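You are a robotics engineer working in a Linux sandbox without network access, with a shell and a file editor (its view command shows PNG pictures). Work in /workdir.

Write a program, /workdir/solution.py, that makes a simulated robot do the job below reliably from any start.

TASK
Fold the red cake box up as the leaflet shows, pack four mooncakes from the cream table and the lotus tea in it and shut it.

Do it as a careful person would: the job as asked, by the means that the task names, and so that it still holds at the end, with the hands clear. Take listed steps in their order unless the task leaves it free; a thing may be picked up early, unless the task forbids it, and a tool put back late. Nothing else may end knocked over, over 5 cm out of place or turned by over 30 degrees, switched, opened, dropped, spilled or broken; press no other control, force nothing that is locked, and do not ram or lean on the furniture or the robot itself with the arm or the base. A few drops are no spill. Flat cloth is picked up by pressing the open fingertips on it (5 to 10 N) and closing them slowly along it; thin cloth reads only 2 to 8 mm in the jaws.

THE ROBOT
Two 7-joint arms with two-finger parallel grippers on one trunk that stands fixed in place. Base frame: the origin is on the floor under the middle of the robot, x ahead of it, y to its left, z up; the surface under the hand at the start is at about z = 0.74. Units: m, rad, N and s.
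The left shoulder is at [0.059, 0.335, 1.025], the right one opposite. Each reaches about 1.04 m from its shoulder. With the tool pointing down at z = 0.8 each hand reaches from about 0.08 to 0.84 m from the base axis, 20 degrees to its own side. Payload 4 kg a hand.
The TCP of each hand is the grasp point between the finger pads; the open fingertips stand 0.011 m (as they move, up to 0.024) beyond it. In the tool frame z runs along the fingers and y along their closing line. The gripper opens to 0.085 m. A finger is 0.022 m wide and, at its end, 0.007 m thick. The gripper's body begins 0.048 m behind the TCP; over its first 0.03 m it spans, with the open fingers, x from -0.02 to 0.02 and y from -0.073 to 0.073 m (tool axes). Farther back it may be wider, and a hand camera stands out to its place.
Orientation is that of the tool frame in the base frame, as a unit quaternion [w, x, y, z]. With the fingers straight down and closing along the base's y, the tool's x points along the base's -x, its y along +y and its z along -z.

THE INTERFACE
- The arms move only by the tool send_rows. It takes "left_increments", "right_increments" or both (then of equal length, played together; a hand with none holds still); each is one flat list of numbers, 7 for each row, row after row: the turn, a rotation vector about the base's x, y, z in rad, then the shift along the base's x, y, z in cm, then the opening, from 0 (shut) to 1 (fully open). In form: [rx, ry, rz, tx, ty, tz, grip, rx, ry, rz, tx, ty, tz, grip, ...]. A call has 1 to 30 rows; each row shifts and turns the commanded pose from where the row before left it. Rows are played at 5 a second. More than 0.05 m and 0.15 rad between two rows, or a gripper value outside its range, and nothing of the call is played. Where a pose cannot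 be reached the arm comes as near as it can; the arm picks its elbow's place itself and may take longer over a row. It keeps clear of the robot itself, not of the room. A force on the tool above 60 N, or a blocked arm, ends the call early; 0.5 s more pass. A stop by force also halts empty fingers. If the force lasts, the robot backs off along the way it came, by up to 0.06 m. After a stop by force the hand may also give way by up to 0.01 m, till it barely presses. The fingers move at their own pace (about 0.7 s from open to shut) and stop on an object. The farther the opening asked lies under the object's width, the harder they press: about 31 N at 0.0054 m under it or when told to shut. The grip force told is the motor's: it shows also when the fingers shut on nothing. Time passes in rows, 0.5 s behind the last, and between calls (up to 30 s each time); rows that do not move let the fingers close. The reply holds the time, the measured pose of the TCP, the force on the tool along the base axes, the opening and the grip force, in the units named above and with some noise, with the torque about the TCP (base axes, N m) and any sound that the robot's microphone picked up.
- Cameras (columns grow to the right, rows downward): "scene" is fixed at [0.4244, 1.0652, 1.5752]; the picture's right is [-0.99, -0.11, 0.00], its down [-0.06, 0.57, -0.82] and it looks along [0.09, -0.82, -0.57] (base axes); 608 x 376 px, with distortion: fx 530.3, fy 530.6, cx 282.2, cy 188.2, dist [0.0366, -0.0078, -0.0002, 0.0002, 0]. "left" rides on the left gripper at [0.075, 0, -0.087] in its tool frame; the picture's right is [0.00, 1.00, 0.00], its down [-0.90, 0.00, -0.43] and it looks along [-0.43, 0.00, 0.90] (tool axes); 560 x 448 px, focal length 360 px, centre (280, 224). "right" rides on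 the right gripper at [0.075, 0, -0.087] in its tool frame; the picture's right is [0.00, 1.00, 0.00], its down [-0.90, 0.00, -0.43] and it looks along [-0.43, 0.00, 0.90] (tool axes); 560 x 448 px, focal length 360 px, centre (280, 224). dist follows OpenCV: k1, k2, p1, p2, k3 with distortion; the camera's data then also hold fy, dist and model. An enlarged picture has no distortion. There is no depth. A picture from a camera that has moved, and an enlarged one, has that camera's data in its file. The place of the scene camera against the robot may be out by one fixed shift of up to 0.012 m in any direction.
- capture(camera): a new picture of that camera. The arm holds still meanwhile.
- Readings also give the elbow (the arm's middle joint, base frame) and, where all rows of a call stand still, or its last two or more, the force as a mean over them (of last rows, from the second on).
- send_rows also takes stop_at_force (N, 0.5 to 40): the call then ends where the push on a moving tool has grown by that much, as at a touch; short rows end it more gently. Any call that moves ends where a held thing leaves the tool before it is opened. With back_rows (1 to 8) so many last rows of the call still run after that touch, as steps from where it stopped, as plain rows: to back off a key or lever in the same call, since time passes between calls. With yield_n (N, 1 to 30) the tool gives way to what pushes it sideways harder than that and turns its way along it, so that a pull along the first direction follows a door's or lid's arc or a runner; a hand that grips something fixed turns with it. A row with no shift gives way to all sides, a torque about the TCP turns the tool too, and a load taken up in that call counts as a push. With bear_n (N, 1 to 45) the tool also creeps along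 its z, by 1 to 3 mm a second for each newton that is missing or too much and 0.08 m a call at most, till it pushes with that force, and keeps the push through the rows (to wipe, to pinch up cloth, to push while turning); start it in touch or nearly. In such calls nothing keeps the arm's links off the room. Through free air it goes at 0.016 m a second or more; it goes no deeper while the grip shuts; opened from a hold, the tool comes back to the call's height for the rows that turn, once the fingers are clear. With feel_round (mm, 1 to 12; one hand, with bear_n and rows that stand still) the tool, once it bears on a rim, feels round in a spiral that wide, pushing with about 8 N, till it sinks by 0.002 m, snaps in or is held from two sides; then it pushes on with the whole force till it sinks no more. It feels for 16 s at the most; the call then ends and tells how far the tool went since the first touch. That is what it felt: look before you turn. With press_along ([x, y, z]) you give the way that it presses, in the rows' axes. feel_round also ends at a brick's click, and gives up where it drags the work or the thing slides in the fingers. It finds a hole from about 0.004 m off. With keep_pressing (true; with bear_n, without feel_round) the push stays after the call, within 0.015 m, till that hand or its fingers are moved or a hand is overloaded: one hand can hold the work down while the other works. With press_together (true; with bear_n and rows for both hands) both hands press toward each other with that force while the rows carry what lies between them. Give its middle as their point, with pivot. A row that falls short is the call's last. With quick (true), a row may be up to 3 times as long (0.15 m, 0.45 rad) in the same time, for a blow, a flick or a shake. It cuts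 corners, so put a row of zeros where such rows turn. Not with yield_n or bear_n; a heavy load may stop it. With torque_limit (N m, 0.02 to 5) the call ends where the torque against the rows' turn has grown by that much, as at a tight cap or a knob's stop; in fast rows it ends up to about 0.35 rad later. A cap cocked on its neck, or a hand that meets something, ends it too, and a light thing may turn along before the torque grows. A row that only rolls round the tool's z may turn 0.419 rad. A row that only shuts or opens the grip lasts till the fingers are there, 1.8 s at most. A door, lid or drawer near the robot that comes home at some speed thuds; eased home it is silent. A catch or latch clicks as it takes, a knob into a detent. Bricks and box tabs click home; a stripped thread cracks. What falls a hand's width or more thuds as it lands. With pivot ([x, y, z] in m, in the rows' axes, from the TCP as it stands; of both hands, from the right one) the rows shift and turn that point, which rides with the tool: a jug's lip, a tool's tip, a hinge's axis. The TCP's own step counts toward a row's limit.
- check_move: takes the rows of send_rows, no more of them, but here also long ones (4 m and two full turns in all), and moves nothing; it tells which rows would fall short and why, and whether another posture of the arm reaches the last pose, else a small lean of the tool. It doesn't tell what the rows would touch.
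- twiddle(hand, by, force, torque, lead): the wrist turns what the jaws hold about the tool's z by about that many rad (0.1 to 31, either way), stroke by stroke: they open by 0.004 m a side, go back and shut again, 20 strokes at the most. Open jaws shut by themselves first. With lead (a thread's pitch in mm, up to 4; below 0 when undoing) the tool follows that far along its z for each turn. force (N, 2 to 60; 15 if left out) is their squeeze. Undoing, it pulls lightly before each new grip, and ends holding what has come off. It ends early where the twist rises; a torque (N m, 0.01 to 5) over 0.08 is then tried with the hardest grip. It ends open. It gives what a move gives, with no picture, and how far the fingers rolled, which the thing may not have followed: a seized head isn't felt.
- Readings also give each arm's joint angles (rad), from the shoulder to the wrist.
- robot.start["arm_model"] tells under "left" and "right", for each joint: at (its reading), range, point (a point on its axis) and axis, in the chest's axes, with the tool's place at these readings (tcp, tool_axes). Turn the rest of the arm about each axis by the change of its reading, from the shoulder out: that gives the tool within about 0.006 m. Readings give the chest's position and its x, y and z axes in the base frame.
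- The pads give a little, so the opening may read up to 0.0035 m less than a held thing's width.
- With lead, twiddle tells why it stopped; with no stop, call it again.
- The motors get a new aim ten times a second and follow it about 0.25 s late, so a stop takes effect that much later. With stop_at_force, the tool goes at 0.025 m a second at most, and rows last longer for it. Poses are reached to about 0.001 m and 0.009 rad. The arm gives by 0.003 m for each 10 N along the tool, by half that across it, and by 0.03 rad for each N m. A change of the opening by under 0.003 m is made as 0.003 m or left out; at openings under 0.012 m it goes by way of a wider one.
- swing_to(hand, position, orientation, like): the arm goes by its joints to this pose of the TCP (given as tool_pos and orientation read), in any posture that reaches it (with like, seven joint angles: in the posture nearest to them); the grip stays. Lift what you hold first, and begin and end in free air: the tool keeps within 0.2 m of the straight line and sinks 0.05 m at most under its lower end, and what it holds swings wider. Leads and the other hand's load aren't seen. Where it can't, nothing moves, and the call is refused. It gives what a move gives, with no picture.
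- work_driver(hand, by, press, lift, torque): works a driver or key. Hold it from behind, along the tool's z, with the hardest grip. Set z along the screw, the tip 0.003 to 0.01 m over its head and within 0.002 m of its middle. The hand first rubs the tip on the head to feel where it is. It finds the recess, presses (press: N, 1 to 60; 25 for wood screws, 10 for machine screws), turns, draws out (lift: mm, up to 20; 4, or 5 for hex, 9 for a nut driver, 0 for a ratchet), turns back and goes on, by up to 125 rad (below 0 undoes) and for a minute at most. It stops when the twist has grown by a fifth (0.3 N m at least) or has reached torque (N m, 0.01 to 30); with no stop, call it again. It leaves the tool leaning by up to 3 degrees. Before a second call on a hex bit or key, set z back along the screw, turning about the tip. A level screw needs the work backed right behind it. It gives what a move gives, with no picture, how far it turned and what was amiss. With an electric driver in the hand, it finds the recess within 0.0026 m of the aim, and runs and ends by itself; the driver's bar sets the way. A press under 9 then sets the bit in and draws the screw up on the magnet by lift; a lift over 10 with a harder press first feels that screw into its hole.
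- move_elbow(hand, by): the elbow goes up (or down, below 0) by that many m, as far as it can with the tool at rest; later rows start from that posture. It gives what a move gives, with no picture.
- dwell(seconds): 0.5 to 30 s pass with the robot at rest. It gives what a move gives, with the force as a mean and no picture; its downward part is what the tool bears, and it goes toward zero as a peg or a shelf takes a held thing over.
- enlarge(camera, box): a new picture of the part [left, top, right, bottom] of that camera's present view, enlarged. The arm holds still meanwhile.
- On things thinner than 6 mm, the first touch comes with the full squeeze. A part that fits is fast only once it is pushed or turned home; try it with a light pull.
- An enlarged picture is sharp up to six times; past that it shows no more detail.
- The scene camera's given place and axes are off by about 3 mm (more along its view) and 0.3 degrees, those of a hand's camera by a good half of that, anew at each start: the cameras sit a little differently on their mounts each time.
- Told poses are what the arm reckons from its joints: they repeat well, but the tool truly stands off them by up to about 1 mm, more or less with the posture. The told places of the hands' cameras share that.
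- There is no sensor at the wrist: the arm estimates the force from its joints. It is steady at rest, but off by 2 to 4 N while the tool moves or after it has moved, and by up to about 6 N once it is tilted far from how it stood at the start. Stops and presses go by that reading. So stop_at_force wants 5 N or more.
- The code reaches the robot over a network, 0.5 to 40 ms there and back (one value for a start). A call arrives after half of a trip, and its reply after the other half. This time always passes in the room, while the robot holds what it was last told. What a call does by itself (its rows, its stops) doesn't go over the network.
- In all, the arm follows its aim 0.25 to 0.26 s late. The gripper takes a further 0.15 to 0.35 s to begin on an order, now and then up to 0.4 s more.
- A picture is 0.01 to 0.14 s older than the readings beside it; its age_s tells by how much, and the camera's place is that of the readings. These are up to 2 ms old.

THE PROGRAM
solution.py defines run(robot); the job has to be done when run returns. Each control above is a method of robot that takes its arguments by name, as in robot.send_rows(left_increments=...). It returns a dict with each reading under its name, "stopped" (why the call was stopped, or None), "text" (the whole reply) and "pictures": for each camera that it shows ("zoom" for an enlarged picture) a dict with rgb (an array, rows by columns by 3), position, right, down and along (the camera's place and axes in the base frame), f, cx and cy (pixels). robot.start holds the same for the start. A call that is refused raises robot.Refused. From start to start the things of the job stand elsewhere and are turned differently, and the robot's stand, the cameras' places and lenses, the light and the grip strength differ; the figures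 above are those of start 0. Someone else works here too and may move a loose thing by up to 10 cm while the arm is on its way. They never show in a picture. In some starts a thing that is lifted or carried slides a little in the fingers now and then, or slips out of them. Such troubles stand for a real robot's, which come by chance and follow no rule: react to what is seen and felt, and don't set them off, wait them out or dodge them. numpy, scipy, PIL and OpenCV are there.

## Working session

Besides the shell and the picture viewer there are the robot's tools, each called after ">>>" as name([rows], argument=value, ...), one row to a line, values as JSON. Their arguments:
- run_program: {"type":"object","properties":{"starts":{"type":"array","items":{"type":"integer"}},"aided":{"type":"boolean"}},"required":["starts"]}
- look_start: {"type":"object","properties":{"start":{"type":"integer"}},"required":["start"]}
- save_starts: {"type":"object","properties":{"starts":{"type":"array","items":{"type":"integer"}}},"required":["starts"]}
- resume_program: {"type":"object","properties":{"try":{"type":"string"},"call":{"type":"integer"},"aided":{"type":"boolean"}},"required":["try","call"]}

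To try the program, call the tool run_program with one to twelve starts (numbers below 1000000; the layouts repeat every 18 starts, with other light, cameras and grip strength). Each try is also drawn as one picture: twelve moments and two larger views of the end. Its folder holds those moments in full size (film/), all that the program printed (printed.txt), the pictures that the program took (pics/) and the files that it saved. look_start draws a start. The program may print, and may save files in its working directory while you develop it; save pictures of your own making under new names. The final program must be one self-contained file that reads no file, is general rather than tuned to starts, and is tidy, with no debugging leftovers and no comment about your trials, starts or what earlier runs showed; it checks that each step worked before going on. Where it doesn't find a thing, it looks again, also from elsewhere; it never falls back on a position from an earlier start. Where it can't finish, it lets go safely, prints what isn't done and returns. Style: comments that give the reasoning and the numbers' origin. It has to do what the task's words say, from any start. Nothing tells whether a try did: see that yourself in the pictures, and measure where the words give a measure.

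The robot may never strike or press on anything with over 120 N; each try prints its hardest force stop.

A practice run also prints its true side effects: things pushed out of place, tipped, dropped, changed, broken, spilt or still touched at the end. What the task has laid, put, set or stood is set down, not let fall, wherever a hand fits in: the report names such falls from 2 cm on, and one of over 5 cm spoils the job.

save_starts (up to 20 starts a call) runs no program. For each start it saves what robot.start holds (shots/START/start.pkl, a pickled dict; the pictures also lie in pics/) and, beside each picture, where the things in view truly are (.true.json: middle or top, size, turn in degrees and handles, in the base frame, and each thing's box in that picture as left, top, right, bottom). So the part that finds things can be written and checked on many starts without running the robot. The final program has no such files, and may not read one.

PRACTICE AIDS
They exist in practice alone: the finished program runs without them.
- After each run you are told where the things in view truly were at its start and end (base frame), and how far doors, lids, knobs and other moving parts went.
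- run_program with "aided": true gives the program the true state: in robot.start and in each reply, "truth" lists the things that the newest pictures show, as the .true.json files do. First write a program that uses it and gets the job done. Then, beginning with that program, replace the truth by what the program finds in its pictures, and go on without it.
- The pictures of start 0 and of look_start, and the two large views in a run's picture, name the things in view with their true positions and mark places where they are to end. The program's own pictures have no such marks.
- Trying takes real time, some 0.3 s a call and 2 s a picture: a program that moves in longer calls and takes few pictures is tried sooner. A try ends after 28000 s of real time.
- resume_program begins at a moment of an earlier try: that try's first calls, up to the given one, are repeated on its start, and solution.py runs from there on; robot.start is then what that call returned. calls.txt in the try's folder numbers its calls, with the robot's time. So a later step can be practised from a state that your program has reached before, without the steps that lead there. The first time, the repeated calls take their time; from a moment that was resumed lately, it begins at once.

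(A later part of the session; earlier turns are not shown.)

```bash
cd /workdir; ls; wc -l src/*; cat src/50_job*
```

```text
dev
pics
runs
shots
solution.py
src
start0
tools
view
   69 src/10_base.py
   66 src/20_card.py
  259 src/30_sight.py
  219 src/40_arms.py
  239 src/50_job.py
  452 src/60_fold.py
  232 src/70_pack.py
  134 src/80_shut.py
 1670 total
# ------------------------------------------------------------------------------------------------
# Keeping track of the box.

# Either arm's joints with the hand over the table and the elbow up and out; the arms are mirrored.
EASY_JOINTS = (-17, 31, -47, 83, 23, 76, 148)
# Between steps each hand waits over its half of the card, its camera outward. From there it sees
# 330 of the card's length past its fingers and 650 across, so together they see all of it.
WATCH = {"left": pose((0, 95, 295), 270), "right": pose((0, -255, 295), -270)}
WATCH_JOINTS = (42, 35, 50, 72, -25, 90, -90)
# From where the hands look the table over, 370 above it: x, y to the hand's own side, and lean.
LOOKOUTS = [(420, 240, 0), (620, 240, -20), (340, 400, 0), (540, 420, -15)]


class Job:
    """The robot, and what is known of the box: its frame and the angles of its creases."""

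    def __init__(self, robot):
        self.robot, self.arms = robot, Arms(robot)
        self.white = dict.fromkeys(HANDS)
        self.angles = dict.fromkeys(PANELS, 0.0)
        self.camera_error = np.zeros((2, 2))       # of each hand where it watches
        self.edge = None                 # x of the table's front edge
        self.bites = dict.fromkeys(PANELS, 0)      # how often each panel has been taken by its edge
        self.items = []                  # cakes and tea as last seen
        self.pinned = None               # the hand that holds the card down, its pose and its tip

    def view(self, hand):
        picture = self.robot.capture(camera=hand)["pictures"][hand]
        view = View(picture, self.white[hand], self.arms.gap(hand) < 5)
        self.white[hand] = view.white
        return view

    def local(self, at):
        """A place on the table, from the base frame to the box's."""
        return self.arms.frame.from_base([*at[:2], TABLE])[:2]

    def floor_at(self, at):
        return CARD * np.all(np.abs(self.local(at)) < (HALF_X, HALF_Y))

    def note_items(self, view, within=(-np.inf, np.inf)):
        """Finds the cakes and tea between these Y, and keeps them in mind instead of older
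        sightings; a glimpse of a part does not replace one."""
        seen = [item for item in find_items(view, self.floor_at)
                if within[0] < self.local(item.at)[1] < within[1]]
        for new in seen:
            others = [old for old in self.items if np.linalg.norm(old.at - new.at) > 35]
            if new.whole or len(others) == len(self.items):
                self.items = others + [new]
        return seen

    def stand_back(self):
        """Both hands go straight up, clear of the walls, and on to where they watch."""
        arms = self.arms
        for hand in HANDS:
            if arms.holds(hand):                   # a step broke off in a grip on the card
                arms.move(hand, *[moved(arms.now(hand), gap=min(arms.gap(hand) + 20, OPEN))] * 4)
        self.pinned = None
        paths = {hand: [arms.eased(hand)] for hand in HANDS}
        if min(path[0][2] for path in paths.values()) < 70:
            arms.go({hand: [p, moved(p, z=max(75 - p[2], 0))] for hand, (p,) in paths.items()})
        # An arm that does not get there has wound itself up against a joint's end. One whose wrist
        # has passed through its straight position would do so in the next step.
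        try:
            arms.travel(WATCH)
            wound = [hand for hand in HANDS if arms.state[hand + "_joint angles"][5] < 0]
        except Trouble:
            wound = HANDS
        for hand in wound:
            print('   WOUND', hand)
            arms.change_posture(hand, WATCH[hand], WATCH_JOINTS)

    def look(self, unknown):
        """Finds the box again, and the angles of the creases in `unknown` within their ranges."""
        def fit_angles():
            for name, (low, high) in unknown.items():
                self.angles[name] = fit.angle(frame, self.angles, name, low, high)

        def move_cameras(errors):
            for view, error in zip(self.views, errors):
                view.eye[:2] -= error

        for _ in range(2):
            self.stand_back()
            self.views = [self.view(hand) for hand in HANDS]
            fit, frame = CardFit(self.views), self.arms.frame
            move_cameras(self.camera_error @ frame.axes[:2, :2].T)
            for step in (16, 2, 1):
                fit_angles()
                frame = fit.place(frame, self.angles, step)
                # Each camera sits 2 mm or so off its told place, which would read as 2 degrees on
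                # a wall. While the card lies flat, it shows by how much they differ.
                if not unknown and not any(self.angles.values()):
                    errors = fit.disagreement(frame, self.angles)
                    move_cameras(errors)
                    self.camera_error += errors @ self.arms.frame.axes[:2, :2]
            fit_angles()
            shift, self.arms.frame = frame.place - self.arms.frame.place, frame
            # Far from where it was expected, the box was seen only in part.
            if np.hypot(*shift[:2]) < 40 and abs(shift[2]) < 10:
                break
        if self.angles["lid"] < 10:
            # The box's floor is in full view, so what is not seen on it now is not there. Beyond
            # the back wall's crease, walls and lid may hide things from either hand.
            self.items = [item for item in self.items if not self.floor_at(item.at)]
            self.note_items(self.views[0], (-HALF_Y, np.inf))
            self.note_items(self.views[1], (-np.inf, -HALF_Y))

    def attempt(self, step, *arguments):
        """A step that goes wrong only says so: the look after it tells what is left to do."""
        try:
            step(self, *arguments)
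            return True
        except Trouble as trouble:
            print(f"Trouble in {step.__name__}: {trouble}")
            return False

    def above(self, p):
        """Over a pose on the card, clear of the lid where that has sprung up from the table."""
        return moved(p, z=30 + max(-HALF_Y - p[1], 0) * sin(max(self.angles["back wall"], 0)) * 1.3)

    def begin(self, hand, ready, pin, newtons):
        """Brings a hand to the pose `ready`, and the other to hold the card down at `pin`. The card
        slides on the table under 0.4 of the force that it is held with."""
        arms, other = self.arms, OTHER[hand]
        arms.travel({hand: ready, other: self.above(pin)})
        self.pinned = other, arms.frame.to_base(pin[:3])
        arms.press(other, pin, newtons)
        self.pinned = other, arms.frame.to_base(arms.tip(other))

    def follow_pin(self):
        """The pinning finger goes along with the card, and so tells how far that has slid."""
        hand, before = self.pinned
        now = self.arms.frame.to_base(self.arms.tip(hand))
        self.arms.frame = Frame(*self.arms.frame.place + np.r_[(now - before)[:2], 0])
        self.pinned = hand, now


def find_blank(job):
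    """Looks the table over from high up: for its edge, the blank, and what lies about."""
    arms = job.arms
    for hand in HANDS:
        if np.abs(np.degrees(arms.state[hand + "_joint angles"]) - EASY_JOINTS).max() > 50:
            print('   POSTURE', hand)
            arms.change_posture(hand, pose((450, 250 * SIDE[hand], 345), 0, gap=OPEN), EASY_JOINTS)
    views = []
    for x, y, lean in LOOKOUTS:
        arms.go({hand: [pose((x, y * SIDE[hand], 370), 0, (lean, 0))] for hand in HANDS})
        views += [job.view(hand) for hand in HANDS]
        if len(views) < 4:
            continue
        job.edge = table_edge(views[:2]) or table_edge(views[2:])
        for pair in zip(views[::2], views[1::2]):
            fit = CardFit(pair)
            arms.frame = fit.search()
            print('   blank', arms.frame.place, fit.quality(arms.frame, {}))
            # Where the blank is found, over nine tenths of its drawing are red.
            if job.edge and fit.quality(arms.frame, {}) > 0.8:
                for view in views:
                    job.note_items(view)
                return
    raise Trouble("the blank or the table's edge was not found")


# Where a hand comes down beside each panel to fold it; the near side mirrors the far one.
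LANDINGS = [("front wall", 0, 222), ("front wall", 45, 225), ("flap", 0, -373)] + [
    (f"{side} {name}", sx * x, y) for side, sx in (("far", 1), ("near", -1)) for name, x, y in
    (("side", 190, 15), ("front ear", 165, 115), ("back ear", 165, -115), ("wing", 178, -248))]


def better_place(job, patience):
    """Where the card is best worked on, or None if that is not better by `patience` than where it
    lies: square to the robot, as near as the table's edge leaves room for a finger, with room for
    the hand beside the panels that are still to fold, and with nothing in the way there."""
    corners = [points[:, :2] for points, _ in card_shape(job.angles).values()]
    outline = np.vstack([np.linspace(a, b, 6) for c in corners
                         for a, b in zip(c, np.roll(c, 1, axis=0))])
    landings = np.reshape([at for name, *at in LANDINGS if job.angles[name] < 60], (-1, 2))
    things = np.reshape([[*item.at, TABLE] for item in job.items], (-1, 3))
    start = job.arms.frame.place

    def room(points, place):
        """Between these points and the nearest thing; 12 is as good as more."""
        local = Frame(*place).from_base(things)[:, None, :2]
        return np.linalg.norm(local - points, axis=2).min(initial=42) - 30

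    def merit(place):
        # The far side is in easy reach of both hands with the floor's middle near y = 40.
        return 3 * room(landings, place) - 0.2 * (place[0] - job.edge) - 0.05 * abs(place[1] - 40)

    def worth(place):
        way = min(room(outline, start + (place - start) * k / 4) for k in (1, 2, 3, 4))
        return merit(place) + 1.5 * (way - 12)

    best = max((vec(job.edge + x, y, 0) for x in (180, 190, 200) for y in range(-60, 171, 10)),
               key=worth)
    in_place = 170 < start[0] - job.edge < 215 and abs(start[2]) < 5
    return None if in_place and merit(start) > worth(best) - patience else Frame(*best)


def slide(job, goal):
    """Slides the card with a finger near each of its ends. They grip only a little better than the
    table does (0.6 against 0.4), so to turn it they need all the lever that there is."""
    arms, start = job.arms, job.arms.frame
    ends = {"left": 163 if job.angles["front wall"] < 8 else 35,
            "right": -316 if job.angles["flap"] < 8 else -265}
    spots = {hand: fingertip((0, y, CARD), 270 * SIDE[hand], (0, 8 * SIDE[hand]))
             for hand, y in ends.items()}
    arms.travel({hand: job.above(p) for hand, p in spots.items()})
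    for hand in HANDS:
        arms.press(hand, spots[hand], 14)
    held = {hand: arms.now(hand) for hand in HANDS}
    for share in (1 / 3, 2 / 3, 1):
        arms.frame = Frame(*start.place + (goal.place - start.place) * share)
        aims = {}
        for hand, p in held.items():
            # The arm's give leaves the card some 6 behind the aim.
            way = p[:3] - goal.from_base(start.to_base(p[:3]))
            aims[hand] = [moved(p, *way * 6 / max(np.linalg.norm(way), 6))]
        arms.go(aims, step=14)
    say(job, 'slid')


def put_in_place(job, patience=15):
    """Slides the box to where it is worked on, if it has left that place or a cake is near."""
    for _ in range(5):
        goal = better_place(job, patience)
        if goal is None:
            break
        print('   goal', goal.place)
        job.attempt(slide, goal)
        job.look({})


def lay_out(job):
    find_blank(job)
    job.look({})
    put_in_place(job, patience=5)
```

```bash
cd /workdir; cat src/60_fold*
```

```text
# ------------------------------------------------------------------------------------------------
# Folding. A crease springs back: held for some seconds at an angle, it keeps 0.68 of what lay over
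# 16 degrees. So each panel is bent well past its place, and further if it then falls short.

KEEPS = 0.68
HOLD = 5.0                    # s


def ray(angle):
    return vec(cos(angle), sin(angle))


def behind(angle):
    """In a crease's plane, the normal of the outer face of a panel that stands at this angle."""
    return vec(sin(angle), -cos(angle))


HINGE = vec(0, CARD / 2)


class Crease:
    """The upright plane across a crease on the table, in (u outward, z up), and a hand in it."""

    def __init__(self, arms, name, hand, yaw, through=(0, 0), lean=(0, 0)):
        self.arms, self.hand, self.yaw, self.lean = arms, hand, yaw, lean
        self.out, through = PANELS[name].out, vec(*through, 0)
        self.origin = through + self.out * ((PANELS[name].hinge - through) @ self.out)
        # The shut fingers' square corner that faces the crease. Where they lean along the crease,
        # one of the round tips stands a little lower than their middle.
        self.inner = vec(-FINGER * np.sign(tool(yaw)[:, 0] @ self.out), 0, 0)
        self.sag = ROUND * (1 - cos(np.hypot(*lean)) + sin(np.hypot(*lean)))

    def point(self, uz):
        return self.origin + self.out * uz[0] + UP * uz[1]

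    def flat(self, vector):
        return vec(vector @ self.out, vector[2])

    def corner(self, uz):
        """The pose with the inner corner of the upright, shut fingers there."""
        return pose(self.point(uz) + UP * self.sag, self.yaw, self.lean, by=self.inner)

    def corner_now(self):
        return self.flat(self.arms.tip(self.hand, self.inner) - self.origin) - (0, self.sag)

    def tips(self, uz, lean, gap):
        """With the jaws closing across the crease: the pose that has the point between the
        middles of the two round tips there, and leans outward by `lean`."""
        return pose(self.point(uz), self.yaw, self.out[:2] * lean, gap, by=(0, 0, -ROUND))

    def move(self, *path, **options):
        self.arms.move(self.hand, *path, **options)


def bite(job, crease, edge, newtons):
    """The finger stands on the table and presses its square corner on the card's cut edge. Returns
    how far the aim lies past the edge."""
    arms, hand = job.arms, crease.hand
    free = arms.force(hand)
    # Pushing toward the robot, the arm gives upward by some 4 as well.
    aim = vec(edge - 0.55 * newtons, -2 - 3.5 * (crease.out[0] > 0))
    crease.move(crease.corner((edge + 7, -2)), crease.corner((edge + 6, -2)), crease.corner(aim),
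                step=5)
    for _ in range(5):
        push, load = crease.flat(arms.force(hand) - free)
        missing = newtons - (push - 0.4 * max(load, 0))
        if missing < 2:
            break
        aim -= min(0.7 * missing, 6), np.clip(0.4 * (3 - load), -2, 2)
        crease.move(crease.corner(aim), step=3)
    job.follow_pin()
    felt = crease.corner_now()
    print('   bite', aim, felt, vec(push, load), arms.tip(OTHER[hand]), arms.force(OTHER[hand]))
    if missing > 5 or abs(felt[0] - edge) > 9:
        raise Trouble("the finger did not find the card's edge")
    # An edge that lies flat tells where the crease is better than the pictures did; the pad sinks
    # in by 0.5. A raised one lifts the finger.
    if felt[1] < 3:
        arms.frame = Frame(*arms.frame.to_base(crease.out * (felt[0] + 0.5 - edge))[:2],
                           arms.frame.heading)
    return edge - crease.flat(arms.now(hand)[:3] - crease.origin)[0] + FINGER


def beside_edge(crease, angle, length):
    """Where the finger waits to come down beside a panel's edge."""
    return crease.corner(length * ray(angle) + (8, 30))


def stand_up(job, crease, angle, length, newtons, top=95):
    """Takes a panel that stands at `angle` to `top`. The finger ends 12 under its edge."""
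    def arc(past, angles):
        radii = length - np.interp(angles, (50, 90), (past, 12))
        return [crease.corner(HINGE + r * ray(a)) for r, a in zip(radii, angles)]

    past, edge = 12, length * ray(angle)
    job.arms.lower(crease.hand, crease.corner((edge[0] + 8, 6)))
    if edge[1] < 8:
        # Card lies too flat for a finger to get under it, but its edge rises with the finger by
        # friction. It slips off the tip at some 20 degrees and stays a little raised; then a second
        # bite takes it well above the tip.
        past = bite(job, crease, edge[0], newtons)
        crease.move(*[crease.corner(length * ray(a) - (past, 0)) for a in range(3, 25, 3)], step=5)
        say(job, 'first', crease.hand)
        crease.move(crease.corner((length + 8, length * sin(20))), crease.corner((length + 8, 6)),
                    step=12)
    if edge[1] < 16:
        past = bite(job, crease, edge[0], newtons)
    crease.move(*arc(past, np.append(np.arange(6, top - 5, 6), top)), step=7)
    job.follow_pin()


def bend_over(job, crease, length, over):
    """Bends an upright panel on to the angle `over`, holds it there and lets it come back."""
    radius = length - 12

    def against(angle):
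        return crease.corner(HINGE + radius * ray(angle) + CARD / 2 * behind(angle))

    # The arm's give costs about 7 degrees; where the finger truly is tells the panel's angle.
    aim = over + 4
    crease.move(*map(against, np.linspace(100, aim, 8)), step=6)
    for _ in range(3):
        job.follow_pin()
        at = crease.corner_now() - HINGE
        angle = bearing(at) + np.degrees(np.arcsin(CARD / 2 / np.linalg.norm(at)))
        print('   over', over, 'aim %.0f is %.1f' % (aim, angle), at, job.arms.force(crease.hand), job.arms.frame.place)
        if abs(over - angle) > 25:
            raise Trouble("the panel did not give way")
        if angle > over - 1.5:
            break
        aim += over - angle + 1
        crease.move(against(aim), step=4)
    job.arms.wait(HOLD)
    rest = KEEPS * (over - 16) - 18
    crease.move(*map(against, np.linspace(over - 15, rest, 6)), moved(against(rest), z=45), step=15)


def on_flat(hand, x, y):
    """Where a hand pins flat card, leaning out of the other's way."""
    return fingertip((x, y, CARD), 270 * SIDE[hand], (0, 25 * SIDE[hand]))


ON_FRONT_WALL = fingertip((0, HALF_Y - WALL_TOP / 2, WALL + CARD), 180, (0, 8))
FIRM = 36                     # N on the pin against a bite of 15; the robot stops at 60


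def lift_panel(job, name, top=95):
    """A side wall, a wing or the flap; returns its crease and length. The working hand's camera
    faces the robot, so that it stays clear of the leaflet."""
    out, length, angle = PANELS[name].out, PANELS[name].length, job.angles[name]
    if name.endswith("side"):
        length += 1.5
        crease = Crease(job.arms, name, "left", 0, (0, 15), (0, 15))
        pin = on_flat("right", -50 * out[0], -12)
    elif name.endswith("wing"):
        crease = Crease(job.arms, name, "right", 0, (0, -242), (0, -15))
        pin = on_flat("left", -30 * out[0], -215)
    else:
        crease = Crease(job.arms, name, "right", -270)
        pin = on_flat("left", 0, -185)
    job.begin(crease.hand, beside_edge(crease, angle, length), pin, FIRM)
    # The flap has the longest crease and the least lever, so it needs a harder bite; and so does a
    # panel that has slipped off the finger before.
    newtons = min(15 + 2 * (name == "flap") + 3 * job.bites[name], 20)
    job.bites[name] += 1
    stand_up(job, crease, angle, length, newtons, top)
    return crease, length


def fold_panel(job, name, over):
    bend_over(job, *lift_panel(job, name), over)


def fold_ear(job, name, over):
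    """An ear stands upright on its side wall, so a finger sweeps it round from behind."""
    arms, (side, end, _) = job.arms, name.split()
    sx, sy = PANELS[side + " side"].out[0], PANELS[name].out[1]
    hand, pin = ("left", on_flat("right", 0, -55)) if end == "front" else ("right", ON_FRONT_WALL)
    hinge = vec(sx * (HALF_X + 25 * cos(job.angles[side + " side"])), PANELS[name].hinge[1], 22)

    def against(angle):
        along = vec(-sx * sin(angle), sy * cos(angle), 0)
        back = vec(sx * cos(angle), sy * sin(angle), 0)
        thickness = np.abs(back) @ (13, FINGER, 0)
        return pose(hinge + 40 * along + (thickness + CARD / 2) * back, 270 * SIDE[hand])

    # Bending the side over may have splayed its ears by some 30 degrees.
    ready = moved(against(-50), z=40)
    if job.pinned:
        arms.travel({hand: ready})
    else:
        job.begin(hand, ready, pin, 22)
    arms.lower(hand, against(-50))
    arms.move(hand, *map(against, np.linspace(-35, over, 17)), step=11)
    say(job, 'ear')
    arms.wait(HOLD)
    arms.move(hand, *map(against, over - vec(15, 30, 45, 60, 75)), moved(against(over - 75), z=50),
              step=17)


def bend(job, names, fold, over, wanted, also):
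    """Folds these panels by `fold`, looks, and tries again with those that fall short of the
    angle `wanted` by more than 5 degrees. `also` names what else may have moved."""
    over, todo = dict.fromkeys(names, over), names
    for _ in range(6):
        put_in_place(job)
        for name in todo:
            if not job.attempt(fold, name, over[name]):
                break
        job.look({**dict.fromkeys(names, (-5, 125)), **also})
        todo = [name for name in names if job.angles[name] < wanted - 5]
        if not todo:
            return
        for name in todo:
            if job.angles[name] > wanted - 25:
                over[name] = min(over[name] + (wanted - job.angles[name]) / KEEPS, 172)
    raise Trouble(f"the {todo[0]} does not stay up")


def fold_sides(job):
    for side in ("near", "far"):
        ears = {f"{side} {end} ear": (-45, 10) for end in ("front", "back")}
        bend(job, [side + " side"], fold_panel, 143, 83, ears)


def fold_ears(job, end):
    bend(job, [f"{side} {end} ear" for side in ("near", "far")], fold_ear, 158, 90,
         {"near side": (60, 100), "far side": (60, 100)})


def crease_front(job):
    """Stands the front wall up against the ears, and creases the inner wall over its top."""
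    crease = Crease(job.arms, "front wall", "left", 270)
    angle = job.angles["front wall"]
    job.begin("left", beside_edge(crease, angle, 100), on_flat("right", 0, -55), FIRM)
    # The strip is 100 long and jointed: it needs less lift than a side, and could buckle.
    stand_up(job, crease, angle, 100, 12)
    say(job, 'up')

    def on_inner_wall(angle):
        """34 from its root, the aim 5 beyond its face; `angle` counts from upright."""
        root = HINGE + (-2, WALL) + WALL_TOP * ray(90 + angle)
        return crease.corner(root + 34 * ray(90 + angle) - 3.5 * behind(90 + angle))

    crease.move(*map(on_inner_wall, (15, 30, 45, 60, 75, 82)), step=6)
    say(job, 'bent')
    job.arms.wait(HOLD)
    off = on_inner_wall(50)
    crease.move(on_inner_wall(70), off, moved(off, y=25, z=8), moved(off, y=55, z=15),
                moved(off, y=85, z=15), moved(off, y=85, z=45), step=14)


PINCH = (45, 0)               # off the middle, so that the other hand finds room on the wall


def roll_front(job):
    """One open finger holds the front wall upright while the other takes the inner wall over and
    down. Then the jaws shut on both walls, which brings the tabs over their slots."""
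    arms = job.arms
    crease = Crease(arms, "front wall", "left", 180, PINCH)

    def astride(wall, inner):
        """Both tips on the card, with the front wall at `wall` and the inner one at `inner`."""
        clear = ROUND + CARD / 2
        root = HINGE + WALL * ray(wall) + WALL_TOP * ray(wall + min(inner - 12, 90))
        upper = root + 37 * ray(wall + inner) + clear * behind(wall + inner)
        lower = HINGE + min(35, upper[1] - HINGE[1]) * ray(wall) + clear * behind(wall)
        lean, span = 180 - bearing(upper - lower) % 360, np.linalg.norm(upper - lower)
        if lean > 55:                              # any flatter, and the hand meets the table
            lean, span = 55, 55
        middle = upper + ray(-lean) * span / 2 - 3 * ray(90 - lean)
        return crease.tips(middle, lean, span - 2 * ROUND)

    first = astride(35, 40)
    job.begin("left", moved(first, y=25, z=75), on_flat("right", 0, -55), FIRM)
    crease.move(moved(first, y=12), step=25)
    crease.move(first, *[astride(*w) for w in ((50, 45), (70, 48), (84, 52), (85, 60), (86, 70),
                                               (87, 80), (88, 90))], step=5, degrees=4)
    say(job, 'roll1')
    job.follow_pin()
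    crease.move(*[astride(90, inner) for inner in range(100, 151, 10)], step=5, degrees=4)
    say(job, 'roll2')
    lock_front(job)


def lock_front(job):
    """The left hand pinches both walls together, and the right presses on their top till the two
    tabs click home. Let go before that, the inner wall may spring out again."""
    arms = job.arms
    crease = Crease(arms, "front wall", "left", 180, PINCH)

    def jaws(gap, u=-WALL_TOP / 2):
        return [crease.tips((u, 13.5), 0, gap)] * 3

    if not job.pinned:
        job.begin("left", moved(jaws(50, -16)[0], z=65), on_flat("right", 0, -55), FIRM)
        arms.lower("left", jaws(50, -16)[0])
    # The inner wall's edge drags over the floor. Pulling outward helps the jaws past that, and
    # they then read the two walls' 10 mm.
    for u in range(-8, 25, 4):
        job.follow_pin()
        crease.move(*jaws(0, u))
        say(job, 'push%d' % u)
        if arms.gap("left") < 11.5:
            break
    else:
        raise Trouble("the inner wall did not come up to the front wall")
    crease.move(*jaws(0))
    job.pinned = None
    # The right hand turns its narrow side to the left one, and does so well away from it.
    aside = pose((-70, -90, 110), 0, (0, -10))
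    arms.move("right", arms.eased("right"), moved(arms.eased("right"), z=20),
              pose(aside[:3], -270, (0, -10)))
    arms.travel({"right": aside})
    # Till the tabs are home the top slopes outward, so it is pressed on its inner half.
    top = fingertip((-70, arms.tip("left")[1] - 2.5, WALL + CARD + 1), 0, (-16, -5))
    arms.move("right", moved(top, y=-110, z=50), moved(top, z=30))

    def seat(newtons):
        """A finger that slides off the top tries again, a little to the other side."""
        for _ in range(3):
            arms.press("right", top, newtons)
            say(job, 'seat%d' % newtons)
            slid = arms.tip("right") - top[:3]
            if slid[2] > -4.5:
                return
            arms.move("right", arms.eased("right"), moved(arms.eased("right"), z=12))
            top[1] -= 2 * np.sign(slid[1])

    for newtons in (22, 33, 44):
        seat(newtons)
        if arms.clicks < 2:                        # the pinch's friction may be holding them up
            crease.move(*jaws(13), *jaws(0))
        if arms.clicks >= 2:
            break
    # The tabs click 1 short of their seat. One more press, with the pinch eased, levels the top.
    peek(job)
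    crease.move(*jaws(14))
    seat(38)
    peek(job)
    arms.go({"left": jaws(30) + [moved(jaws(30)[0], z=60)],
             "right": [arms.now("right")] * 3 + [arms.eased("right")]})
    arms.move("right", moved(top, z=40), moved(top, y=-110, z=50), aside)


def fold_front(job):
    """Creased, the wall springs back to about 50 degrees. It stays up only once it is rolled."""
    job.arms.clicks = 0
    for _ in range(6):
        put_in_place(job)
        wall = job.angles["front wall"]
        job.attempt(crease_front if wall < 30 else roll_front if wall < 80 else lock_front)
        job.angles.update({"wall top": 33, "inner wall": 35})
        job.look({"front wall": (-5, 95), "near side": (70, 95), "far side": (70, 95)})
        if job.angles["front wall"] < 30:
            job.angles.update({"wall top": 0, "inner wall": 0})
            job.look({"front wall": (-5, 27)})
        elif job.angles["front wall"] >= 80:
            job.angles.update({"front wall": 90, "wall top": 90, "inner wall": 90})
            if job.arms.clicks >= 2:
                return
    raise Trouble("the inner wall's tabs did not click home")


def crease_back_wall(job):
    """Flat card can't be pinched, so the flap is tipped up as a handle. By it the right hand swings
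    the lid up till the back wall stands against its ears. The wall would not stay there, and the
    wings need the table under them, so the lid is then laid down again."""
    arms = job.arms
    flap, length = lift_panel(job, "flap", top=60)
    arms.wait(HOLD)
    flap.move(flap.corner((length + 10, 30)), flap.corner((length + 10, 90)), step=15)
    say(job, 'tab'); peek(job)
    arms.move("left", arms.eased("left"), moved(arms.eased("left"), z=110))
    flap, back = (Crease(arms, name, "right", -180) for name in ("flap", "back wall"))

    def swung(lid):
        """The flap is straightened on the way, which keeps the hand from leaning over the other
        one. A pull of 4 keeps the lid in line with the wall."""
        end = HINGE + (WALL + LID + 4 * sin(lid)) * ray(lid)
        return back.tips(end + 24 * ray(52 + 0.45 * lid), 38 - 0.45 * lid, 0)

    mouth = flap.tips((26, 19), 38, 34)
    outside = flap.tips(vec(26, 19) + 50 * ray(52), 38, 34)
    job.begin("right", moved(outside, z=40), on_flat("left", 0, -15), 27)
    flap.move(outside, mouth, flap.tips((20, 21), 38, 20), *[swung(0)] * 4, step=12)
    say(job, 'grip'); peek(job)
    if not 1.5 < arms.gap("right") < 6:
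        raise Trouble("the jaws missed the flap")
    flap.move(*map(swung, np.linspace(0, 100, 11)), step=15)
    say(job, 'top'); peek(job)
    arms.wait(HOLD)
    if not 1.5 < arms.gap("right") < 6:
        raise Trouble("the flap slipped out of the jaws")
    flap.move(*map(swung, np.linspace(100, 0, 11)), step=15)
    say(job, 'flat'); peek(job)
    arms.wait(HOLD)
    flap.move(*[flap.tips((20, 21), 38, 20)] * 3, outside, moved(outside, y=-20, z=50), step=12)
    say(job, 'free'); peek(job)


def fold_back_wall(job):
    for _ in range(4):
        put_in_place(job)
        done = job.attempt(crease_back_wall)
        job.look({"back wall": (-5, 70), "flap": (-5, 70)})
        if done:
            return
    raise Trouble("the back wall could not be swung up")


def fold_lid_flaps(job):
    """The wings end just past upright, so that they drop inside the walls. The flap is left at 69:
    its spring against the front wall is all that holds the lid shut."""
    for name, over, wanted in (("near wing", 160, 94), ("far wing", 160, 94), ("flap", 116, 69)):
        bend(job, [name], fold_panel, over, wanted, {"back wall": (-5, 45)})


def swing_back_wall(job):
    """The right hand takes the near wing and swings lid and back wall up by it, as one plate."""
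    arms, hinge = job.arms, PANELS["back wall"].hinge
    start = job.angles["back wall"]

    def on_wing(angle, gap=0, back=0):
        # The hand turns a little less than the back wall, as it would lie on the box otherwise.
        # The lid lags by as much, which is within what its crease springs back from.
        at = hinge + turn((1, 0, 0), -angle) @ (vec(-100, -184.5, 19) - hinge)
        return pose(at, -90, (0, -38 + 0.8 * angle), gap, by=(0, 0, back))

    job.begin("right", moved(on_wing(start, 32, 38), z=30), fingertip((60, 20, CARD), 90, (0, 20)),
              27)
    arms.move("right", on_wing(start, 32, 38), on_wing(start, 32), *[on_wing(start)] * 4, step=15)
    say(job, 'grip')
    if not 1.5 < arms.gap("right") < 6:
        raise Trouble("the jaws missed the wing")
    arms.move("right", *map(on_wing, np.linspace(start, 88, 10)), step=10)
    say(job, 'top')
    arms.wait(HOLD)
    arms.move("right", *map(on_wing, (80, 70, 60, 52)), *[on_wing(52, 32)] * 3,
              on_wing(52, 32, 45), step=12)


def raise_back(job):
    """The back wall stays at some 36 degrees, high enough for fingers to get under the lid."""
    for _ in range(4):
        job.attempt(swing_back_wall)
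        job.look({"back wall": (-5, 70)})
        if job.angles["back wall"] > 28:
            return
    raise Trouble("the back wall does not stay up")
```

```bash
cd /workdir; cat src/10_base.py src/20_card.py src/40_arms.py
```

```text
"""Fold the red cake box, pack four mooncakes and the lotus tea, and shut it.

Lengths are in mm, angles in degrees, forces in N. Most poses are given in the box's frame: the
origin lies on the table under the middle of the box's floor, +Y points to the front wall, -Y to
the lid and +X to the "far" side wall. The blank is first slid round till these axes are the
robot's, so that each hand always meets each crease in the same way.
"""
import re
from collections import namedtuple

import cv2
import numpy as np
from scipy.spatial.transform import Rotation

TABLE = 740.0                                  # height of the table top, from the task's text
HANDS = ("left", "right")
SIDE = {"left": 1, "right": -1}                # on which side of the robot (+-y) a hand belongs
OTHER = {"left": "right", "right": "left"}
UP = np.array([0.0, 0.0, 1.0])


class Trouble(Exception):
    """A step did not go as it should; the message says how."""


def vec(*values):
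    return np.array(values, float)


def sin(degrees):
    return np.sin(np.radians(degrees))


def cos(degrees):
    return np.cos(np.radians(degrees))


def bearing(v):
    return np.degrees(np.arctan2(v[1], v[0]))


def wrap(degrees):
    return (degrees + 180) % 360 - 180


def turn(axis, degrees):
    return Rotation.from_rotvec(np.radians(degrees) * np.asarray(axis, float)).as_matrix()


def spin(degrees):
    """Rotation about the vertical."""
    c, s = cos(degrees), sin(degrees)
    return np.array([[c, -s, 0], [s, c, 0], [0, 0, 1]])


class Frame:
    """A place on the table and a heading, against the robot's base."""

    def __init__(self, x=0.0, y=0.0, heading=0.0):
        self.place = vec(x, y, heading)
        self.origin, self.heading, self.axes = vec(x, y, TABLE), heading, spin(heading)

    def to_base(self, points):
        return np.asarray(points, float) @ self.axes.T + self.origin

    def from_base(self, points):
        return (np.asarray(points, float) - self.origin) @ self.axes


# ------------------------------------------------------------------------------------------------
# The card. All its measures are taken from pictures of the flat blank.

CARD = 3.0                    # thickness; each crease turns about the middle of it
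HALF_X, HALF_Y = 106.5, 86.5  # from the middle of the floor to its creases
WALL = 48.0                   # crease to crease, front and back wall
WALL_TOP = 6.8                # the strip between the front wall and the inner wall
LID = 163.0

# A panel hangs on its parent by a crease through `hinge` and extends `length` along `out`. Its
# outline is in (along the crease, out from it) and begins and ends on the crease.
Panel = namedtuple("Panel", "parent hinge out length outline")


def panel(parent, hinge, out, outline):
    outline = np.array(outline, float)
    return Panel(parent, vec(*hinge, CARD / 2), vec(*out, 0), outline[:, 1].max(), outline)


def both_ways(half):
    return half + [(-s, d) for s, d in half[::-1]]


def make_panels():
    panels = {
        "front wall": panel("floor", (0, HALF_Y), (0, 1), both_ways([(108, 0), (108, WALL)])),
        "wall top": panel("front wall", (0, HALF_Y + WALL), (0, 1),
                          both_ways([(104, 0), (104, WALL_TOP)])),
        "inner wall": panel("wall top", (0, HALF_Y + WALL + WALL_TOP), (0, 1),
                            both_ways([(103.5, 0), (101, 45.2)])),
        "back wall": panel("floor", (0, -HALF_Y), (0, -1), both_ways([(108, 0), (108, WALL)])),
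        "lid": panel("back wall", (0, -HALF_Y - WALL), (0, -1), both_ways([(102, 0), (102, LID)])),
        "flap": panel("lid", (0, -HALF_Y - WALL - LID), (0, -1), both_ways([(97.5, 0), (86, 40)])),
    }
    wing = [(3.5, 0), (6, 8), (11, 15), (20, 24), (34, 33), (51, 40.5), (141, 40.5), (156, 0)]
    for name, sx in (("far", 1), ("near", -1)):
        panels[name + " side"] = panel("floor", (sx * HALF_X, 0), (sx, 0),
                                       both_ways([(84.5, 0), (84.5, 47)]))
        panels[name + " wing"] = panel("lid", (sx * 102, -HALF_Y - WALL), (sx, 0),
                                       [(sx * s, d) for s, d in wing])
        for end, sy, length in (("front", 1, 59.5), ("back", -1, 54.5)):
            ear = [(2.5, 0), (2.5, length), (35.5, length), (45.5, length - 20), (45.5, 0)]
            panels[f"{name} {end} ear"] = panel(name + " side", (sx * HALF_X, sy * 83), (0, sy),
                                                [(sx * sy * s, d) for s, d in ear])
    return panels


PANELS = make_panels()
FLOOR = np.array([(HALF_X, HALF_Y), (HALF_X, -HALF_Y), (-HALF_X, -HALF_Y), (-HALF_X, HALF_Y)])


def card_shape(angles):
    """Middle surface and inner normal of each panel, in the box's frame, with the creases folded
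    by `angles`."""
    placed = {"floor": (np.eye(3), np.zeros(3))}
    shape = {"floor": (np.c_[FLOOR, np.full(4, CARD / 2)], UP)}
    for name, p in PANELS.items():
        along = np.cross(p.out, UP)
        fold = turn(along, angles.get(name, 0))
        axes, shift = placed[p.parent]
        axes, shift = placed[name] = axes @ fold, shift + axes @ (p.hinge - fold @ p.hinge)
        flat = p.hinge + np.outer(p.outline[:, 0], along) + np.outer(p.outline[:, 1], p.out)
        shape[name] = flat @ axes.T + shift, axes[:, 2]
    return shape


# ------------------------------------------------------------------------------------------------
# Moving. A pose is (x, y, z, yaw, lean x, lean y, gap): the point between the fingertips, the turn
# about the vertical, how far and which way the wrist leans out from over the tips, and the jaws'
# opening. With yaw 0 the jaws close along y and the camera is on the robot's side of the hand.

SHOULDER = {"left": vec(59, 335, 1025), "right": vec(59, -335, 1025)}
WRIST = 309.0           # behind the TCP, and
ARM = 724.0             # the most from shoulder to wrist, less a reserve: both from arm_model
OPEN = 85.0
FINGER = 11.0           # half the fingers' width, where they end square
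ROUND = 3.5             # across their thickness they end round, with this radius


def tool(yaw, lean=(0, 0)):
    return turn((-lean[1], lean[0], 0), 1) @ spin(yaw) @ np.diag([-1.0, 1.0, -1.0])


def pose(at, yaw, lean=(0, 0), gap=0.0, by=(0, 0, 0)):
    """The pose that puts the point `by` (tool axes, from between the tips) at `at`."""
    return np.r_[np.asarray(at, float) - tool(yaw, lean) @ by, yaw, lean, gap]


def moved(p, x=0, y=0, z=0, gap=None):
    return np.r_[p[:3] + (x, y, z), p[3:6], p[6] if gap is None else gap]


def finger_length(gap):
    """The fingers swing on links, so the tips stand 11 (open) to 24 (shut) beyond the TCP."""
    return np.sqrt(57.5 ** 2 - (gap / 2 - 5.5) ** 2) - 33


def tcp(p):
    axes = tool(p[3], p[4:6])
    return p[:3] - axes[:, 2] * finger_length(p[6]), axes


def within_reach(hand, p):
    """The base-frame pose, with a yaw that the last joint allows, and leant toward the shoulder as
    far as the arm needs to get there."""
    p = p.copy()
    p[3] = SIDE[hand] * np.clip(SIDE[hand] * p[3], -20, 283)
    for _ in range(4):
        point, axes = tcp(p)
        arm = point - WRIST * axes[:, 2] - SHOULDER[hand]
        excess = np.linalg.norm(arm) - ARM
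        if excess > 0:
            p[4:6] -= arm[:2] / np.linalg.norm(arm[:2]) * np.degrees(excess / WRIST)
    return p


class Arms:
    """Moves the hands through poses given in `frame`, and tells their readings in it."""

    def __init__(self, robot):
        self.robot, self.state, self.frame = robot, robot.start, Frame()
        self.clicks = 0
        self.aim = {}                              # the commanded poses, in the base frame
        for hand in HANDS:
            self.take_aim(hand, 135 * SIDE[hand], np.clip(self.gap(hand), 0, OPEN))

    def call(self, control, **arguments):
        try:
            self.state = getattr(self.robot, control)(**arguments)
        except self.robot.Refused as refusal:
            raise Trouble(f"{control} was refused: {refusal}") from refusal
        self.clicks += sum(line.count("click") for line in self.state["text"].splitlines()
                           if line.startswith("heard"))

    def wait(self, seconds):
        self.call("dwell", seconds=seconds)

    def gap(self, hand):
        return self.state[hand + "_finger_gap"] * 1000

    def squeeze(self, hand):
        return self.state[hand + "_finger_force"]

    def holds(self, hand):
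        """Empty jaws read 0.1 N unless they are shut on each other."""
        return self.squeeze(hand) > 1.5 and self.gap(hand) > 1.5

    def force(self, hand):
        return np.array(self.state[hand + "_force"]) @ self.frame.axes

    def measured(self, hand, gap):
        w, x, y, z = self.state[hand + "_orientation"]
        axes = Rotation.from_quat([x, y, z, w]).as_matrix()
        point = np.array(self.state[hand + "_tool_pos"]) * 1000
        return point + axes[:, 2] * finger_length(gap), axes

    def tip(self, hand, by=(0, 0, 0)):
        """Where a point of the fingers is. The arm is springy: under load this is not the aim."""
        point, axes = self.measured(hand, self.gap(hand))
        return self.frame.from_base(point + axes @ by)

    def take_aim(self, hand, yaw_near, gap):
        """Makes the measured pose the commanded one, as the robot does after a stop."""
        point, axes = self.measured(hand, gap)
        back = -axes[:, 2]
        lean = back[:2] / np.sinc(np.arccos(min(back[2], 1)) / np.pi) * 180 / np.pi
        yaw = bearing(turn((lean[1], -lean[0], 0), 1) @ -axes[:, 0])
        self.aim[hand] = np.r_[point, yaw_near + wrap(yaw - yaw_near), lean, gap]

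    def to_base(self, p):
        f = self.frame
        return np.r_[f.to_base(p[:3]), p[3] + f.heading, f.axes[:2, :2] @ p[4:6], p[6]]

    def now(self, hand):
        f, p = self.frame, self.aim[hand]
        return np.r_[f.from_base(p[:3]), p[3] - f.heading, p[4:6] @ f.axes[:2, :2], p[6]]

    def eased(self, hand):
        """The pose just above where the hand truly is. A pressing hand aims deep and to one side,
        and lifted from there it would drag the card along."""
        p = self.now(hand)
        return np.r_[self.frame.from_base(self.measured(hand, p[6])[0]) + 2 * UP, p[3:]]

    def rows(self, paths, step, degrees):
        """The hands' paths cut into rows of at most so many mm and degrees, played together."""
        count = max(len(path) for path in paths.values())
        paths = {hand: np.array([self.aim[hand]] + path + path[-1:] * (count - len(path)))
                 for hand, path in paths.items()}
        rows = {hand: [] for hand in paths}
        for k in range(count):
            legs = [path[k + 1] - path[k] for path in paths.values()]
            cuts = max(max(np.linalg.norm(leg[:3]) / step,
                           (abs(leg[3]) + np.hypot(*leg[4:6])) / degrees) for leg in legs)
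            cuts = max(int(np.ceil(cuts - 1e-6)), 1)
            for (hand, path), leg in zip(paths.items(), legs):
                rows[hand] += [within_reach(hand, path[k] + leg * (j + 1) / cuts)
                               for j in range(cuts)]
        return rows

    def increments(self, hand, rows):
        numbers = []
        for p in rows:
            (start, start_axes), (end, end_axes) = tcp(self.aim[hand]), tcp(p)
            numbers += [*Rotation.from_matrix(end_axes @ start_axes.T).as_rotvec(),
                        *(end - start) / 10, np.clip(p[6] / OPEN, 0, 1)]
            self.aim[hand] = p
        return [float(n) for n in numbers]

    def go(self, paths, step=35, degrees=7.5, **options):
        """Takes the hands through their lists of poses. Raises Trouble where the robot stops."""
        rows = self.rows({hand: [within_reach(hand, self.to_base(p)) for p in path]
                          for hand, path in paths.items()}, step, degrees)
        for _ in range(12):
            left_over = len(next(iter(rows.values())))
            if left_over == 0:
                return
            count = int(np.ceil(left_over / np.ceil(left_over / 30)))
            self.call("send_rows", **options,
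                      **{hand + "_increments": self.increments(hand, path[:count])
                         for hand, path in rows.items()})
            why = self.state["stopped"]
            if not why and "out of reach" not in self.state["text"]:
                rows = {hand: path[count:] for hand, path in rows.items()}
                continue
            row = re.search(r"row (\d+)", why or self.state["text"])
            row = min(int(row[1]), count) - 1 if row else count - 1
            rest = {hand: rows[hand][row:] if hand in rows else [self.aim[hand]] for hand in HANDS}
            for hand in HANDS if why else rows:
                self.take_aim(hand, rest[hand][0][3], rest[hand][0][6])
            if "held thing left" not in (why or ""):
                raise Trouble(why or "a pose was out of reach")
            # Card that slides off a finger, or a grip that eases, counts as a lost load too, so the
            # steps check their loads themselves. The stop takes the pressure off both hands.
            rows = self.rows(rest, step, degrees)
        raise Trouble("the move was stopped again and again")

    def move(self, hand, *path, **options):
        self.go({hand: list(path)}, **options)

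    def travel(self, goals):
        """Through free air, in long rows, to one pose for each hand."""
        self.go({hand: [p] for hand, p in goals.items()}, step=50, degrees=20, quick=True)
        # Increments add up, so an error that a stop left behind would stay. Here it is taken out.
        off = [hand for hand, p in goals.items() if np.linalg.norm(self.tip(hand) - p[:3]) > 2.5]
        if off:
            print('   off', [(h, self.tip(h) - goals[h][:3]) for h in off])
            for hand in off:
                self.take_aim(hand, self.aim[hand][3], goals[hand][6])
            self.go({hand: [goals[hand]] for hand in off})

    def change_posture(self, hand, p, joints):
        """Swings the arm to the pose, in the posture nearest to these joint angles."""
        p = within_reach(hand, self.to_base(p))
        point, axes = tcp(p)
        self.call("swing_to", hand=hand, position=(point / 1000).tolist(),
                  orientation=np.roll(Rotation.from_matrix(axes).as_quat(), 1).tolist(),
                  like=np.radians(joints).tolist())
        self.take_aim(hand, p[3], self.aim[hand][6])

    def lower(self, hand, p):
        """Down to a pose that should be in free air; meeting something on the way is Trouble."""
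        self.move(hand, p, stop_at_force=10)

    def press(self, hand, p, newtons):
        """From above the pose `p`, where the fingers touch, presses straight down."""
        self.lower(hand, moved(p, z=6))
        free = self.force(hand)
        aim = moved(p, z=-0.45 * newtons)
        self.move(hand, p, aim, step=5)
        # The arm gives about 0.65 mm per N, and pushes sideways as it does; both are corrected.
        for _ in range(4):
            missing = UP * newtons - (self.force(hand) - free)
            if np.abs(missing).max() < 3.5:
                break
            aim = moved(aim, *np.clip(-missing * (0.4, 0.4, 0.65), -12, 12))
            aim[2] = max(aim[2], p[2] - 32)        # some 40 off its aim, an arm counts as blocked
            self.move(hand, aim, step=6)


def fingertip(at, yaw, lean=(0, 0)):
    """The pose with the shut fingers' lowest point at `at`."""
    slope = tool(yaw, lean)[2, 0]
    return pose(at, yaw, lean, by=(-FINGER * np.sign(slope) * (abs(slope) > 0.1), 0, 0))
```

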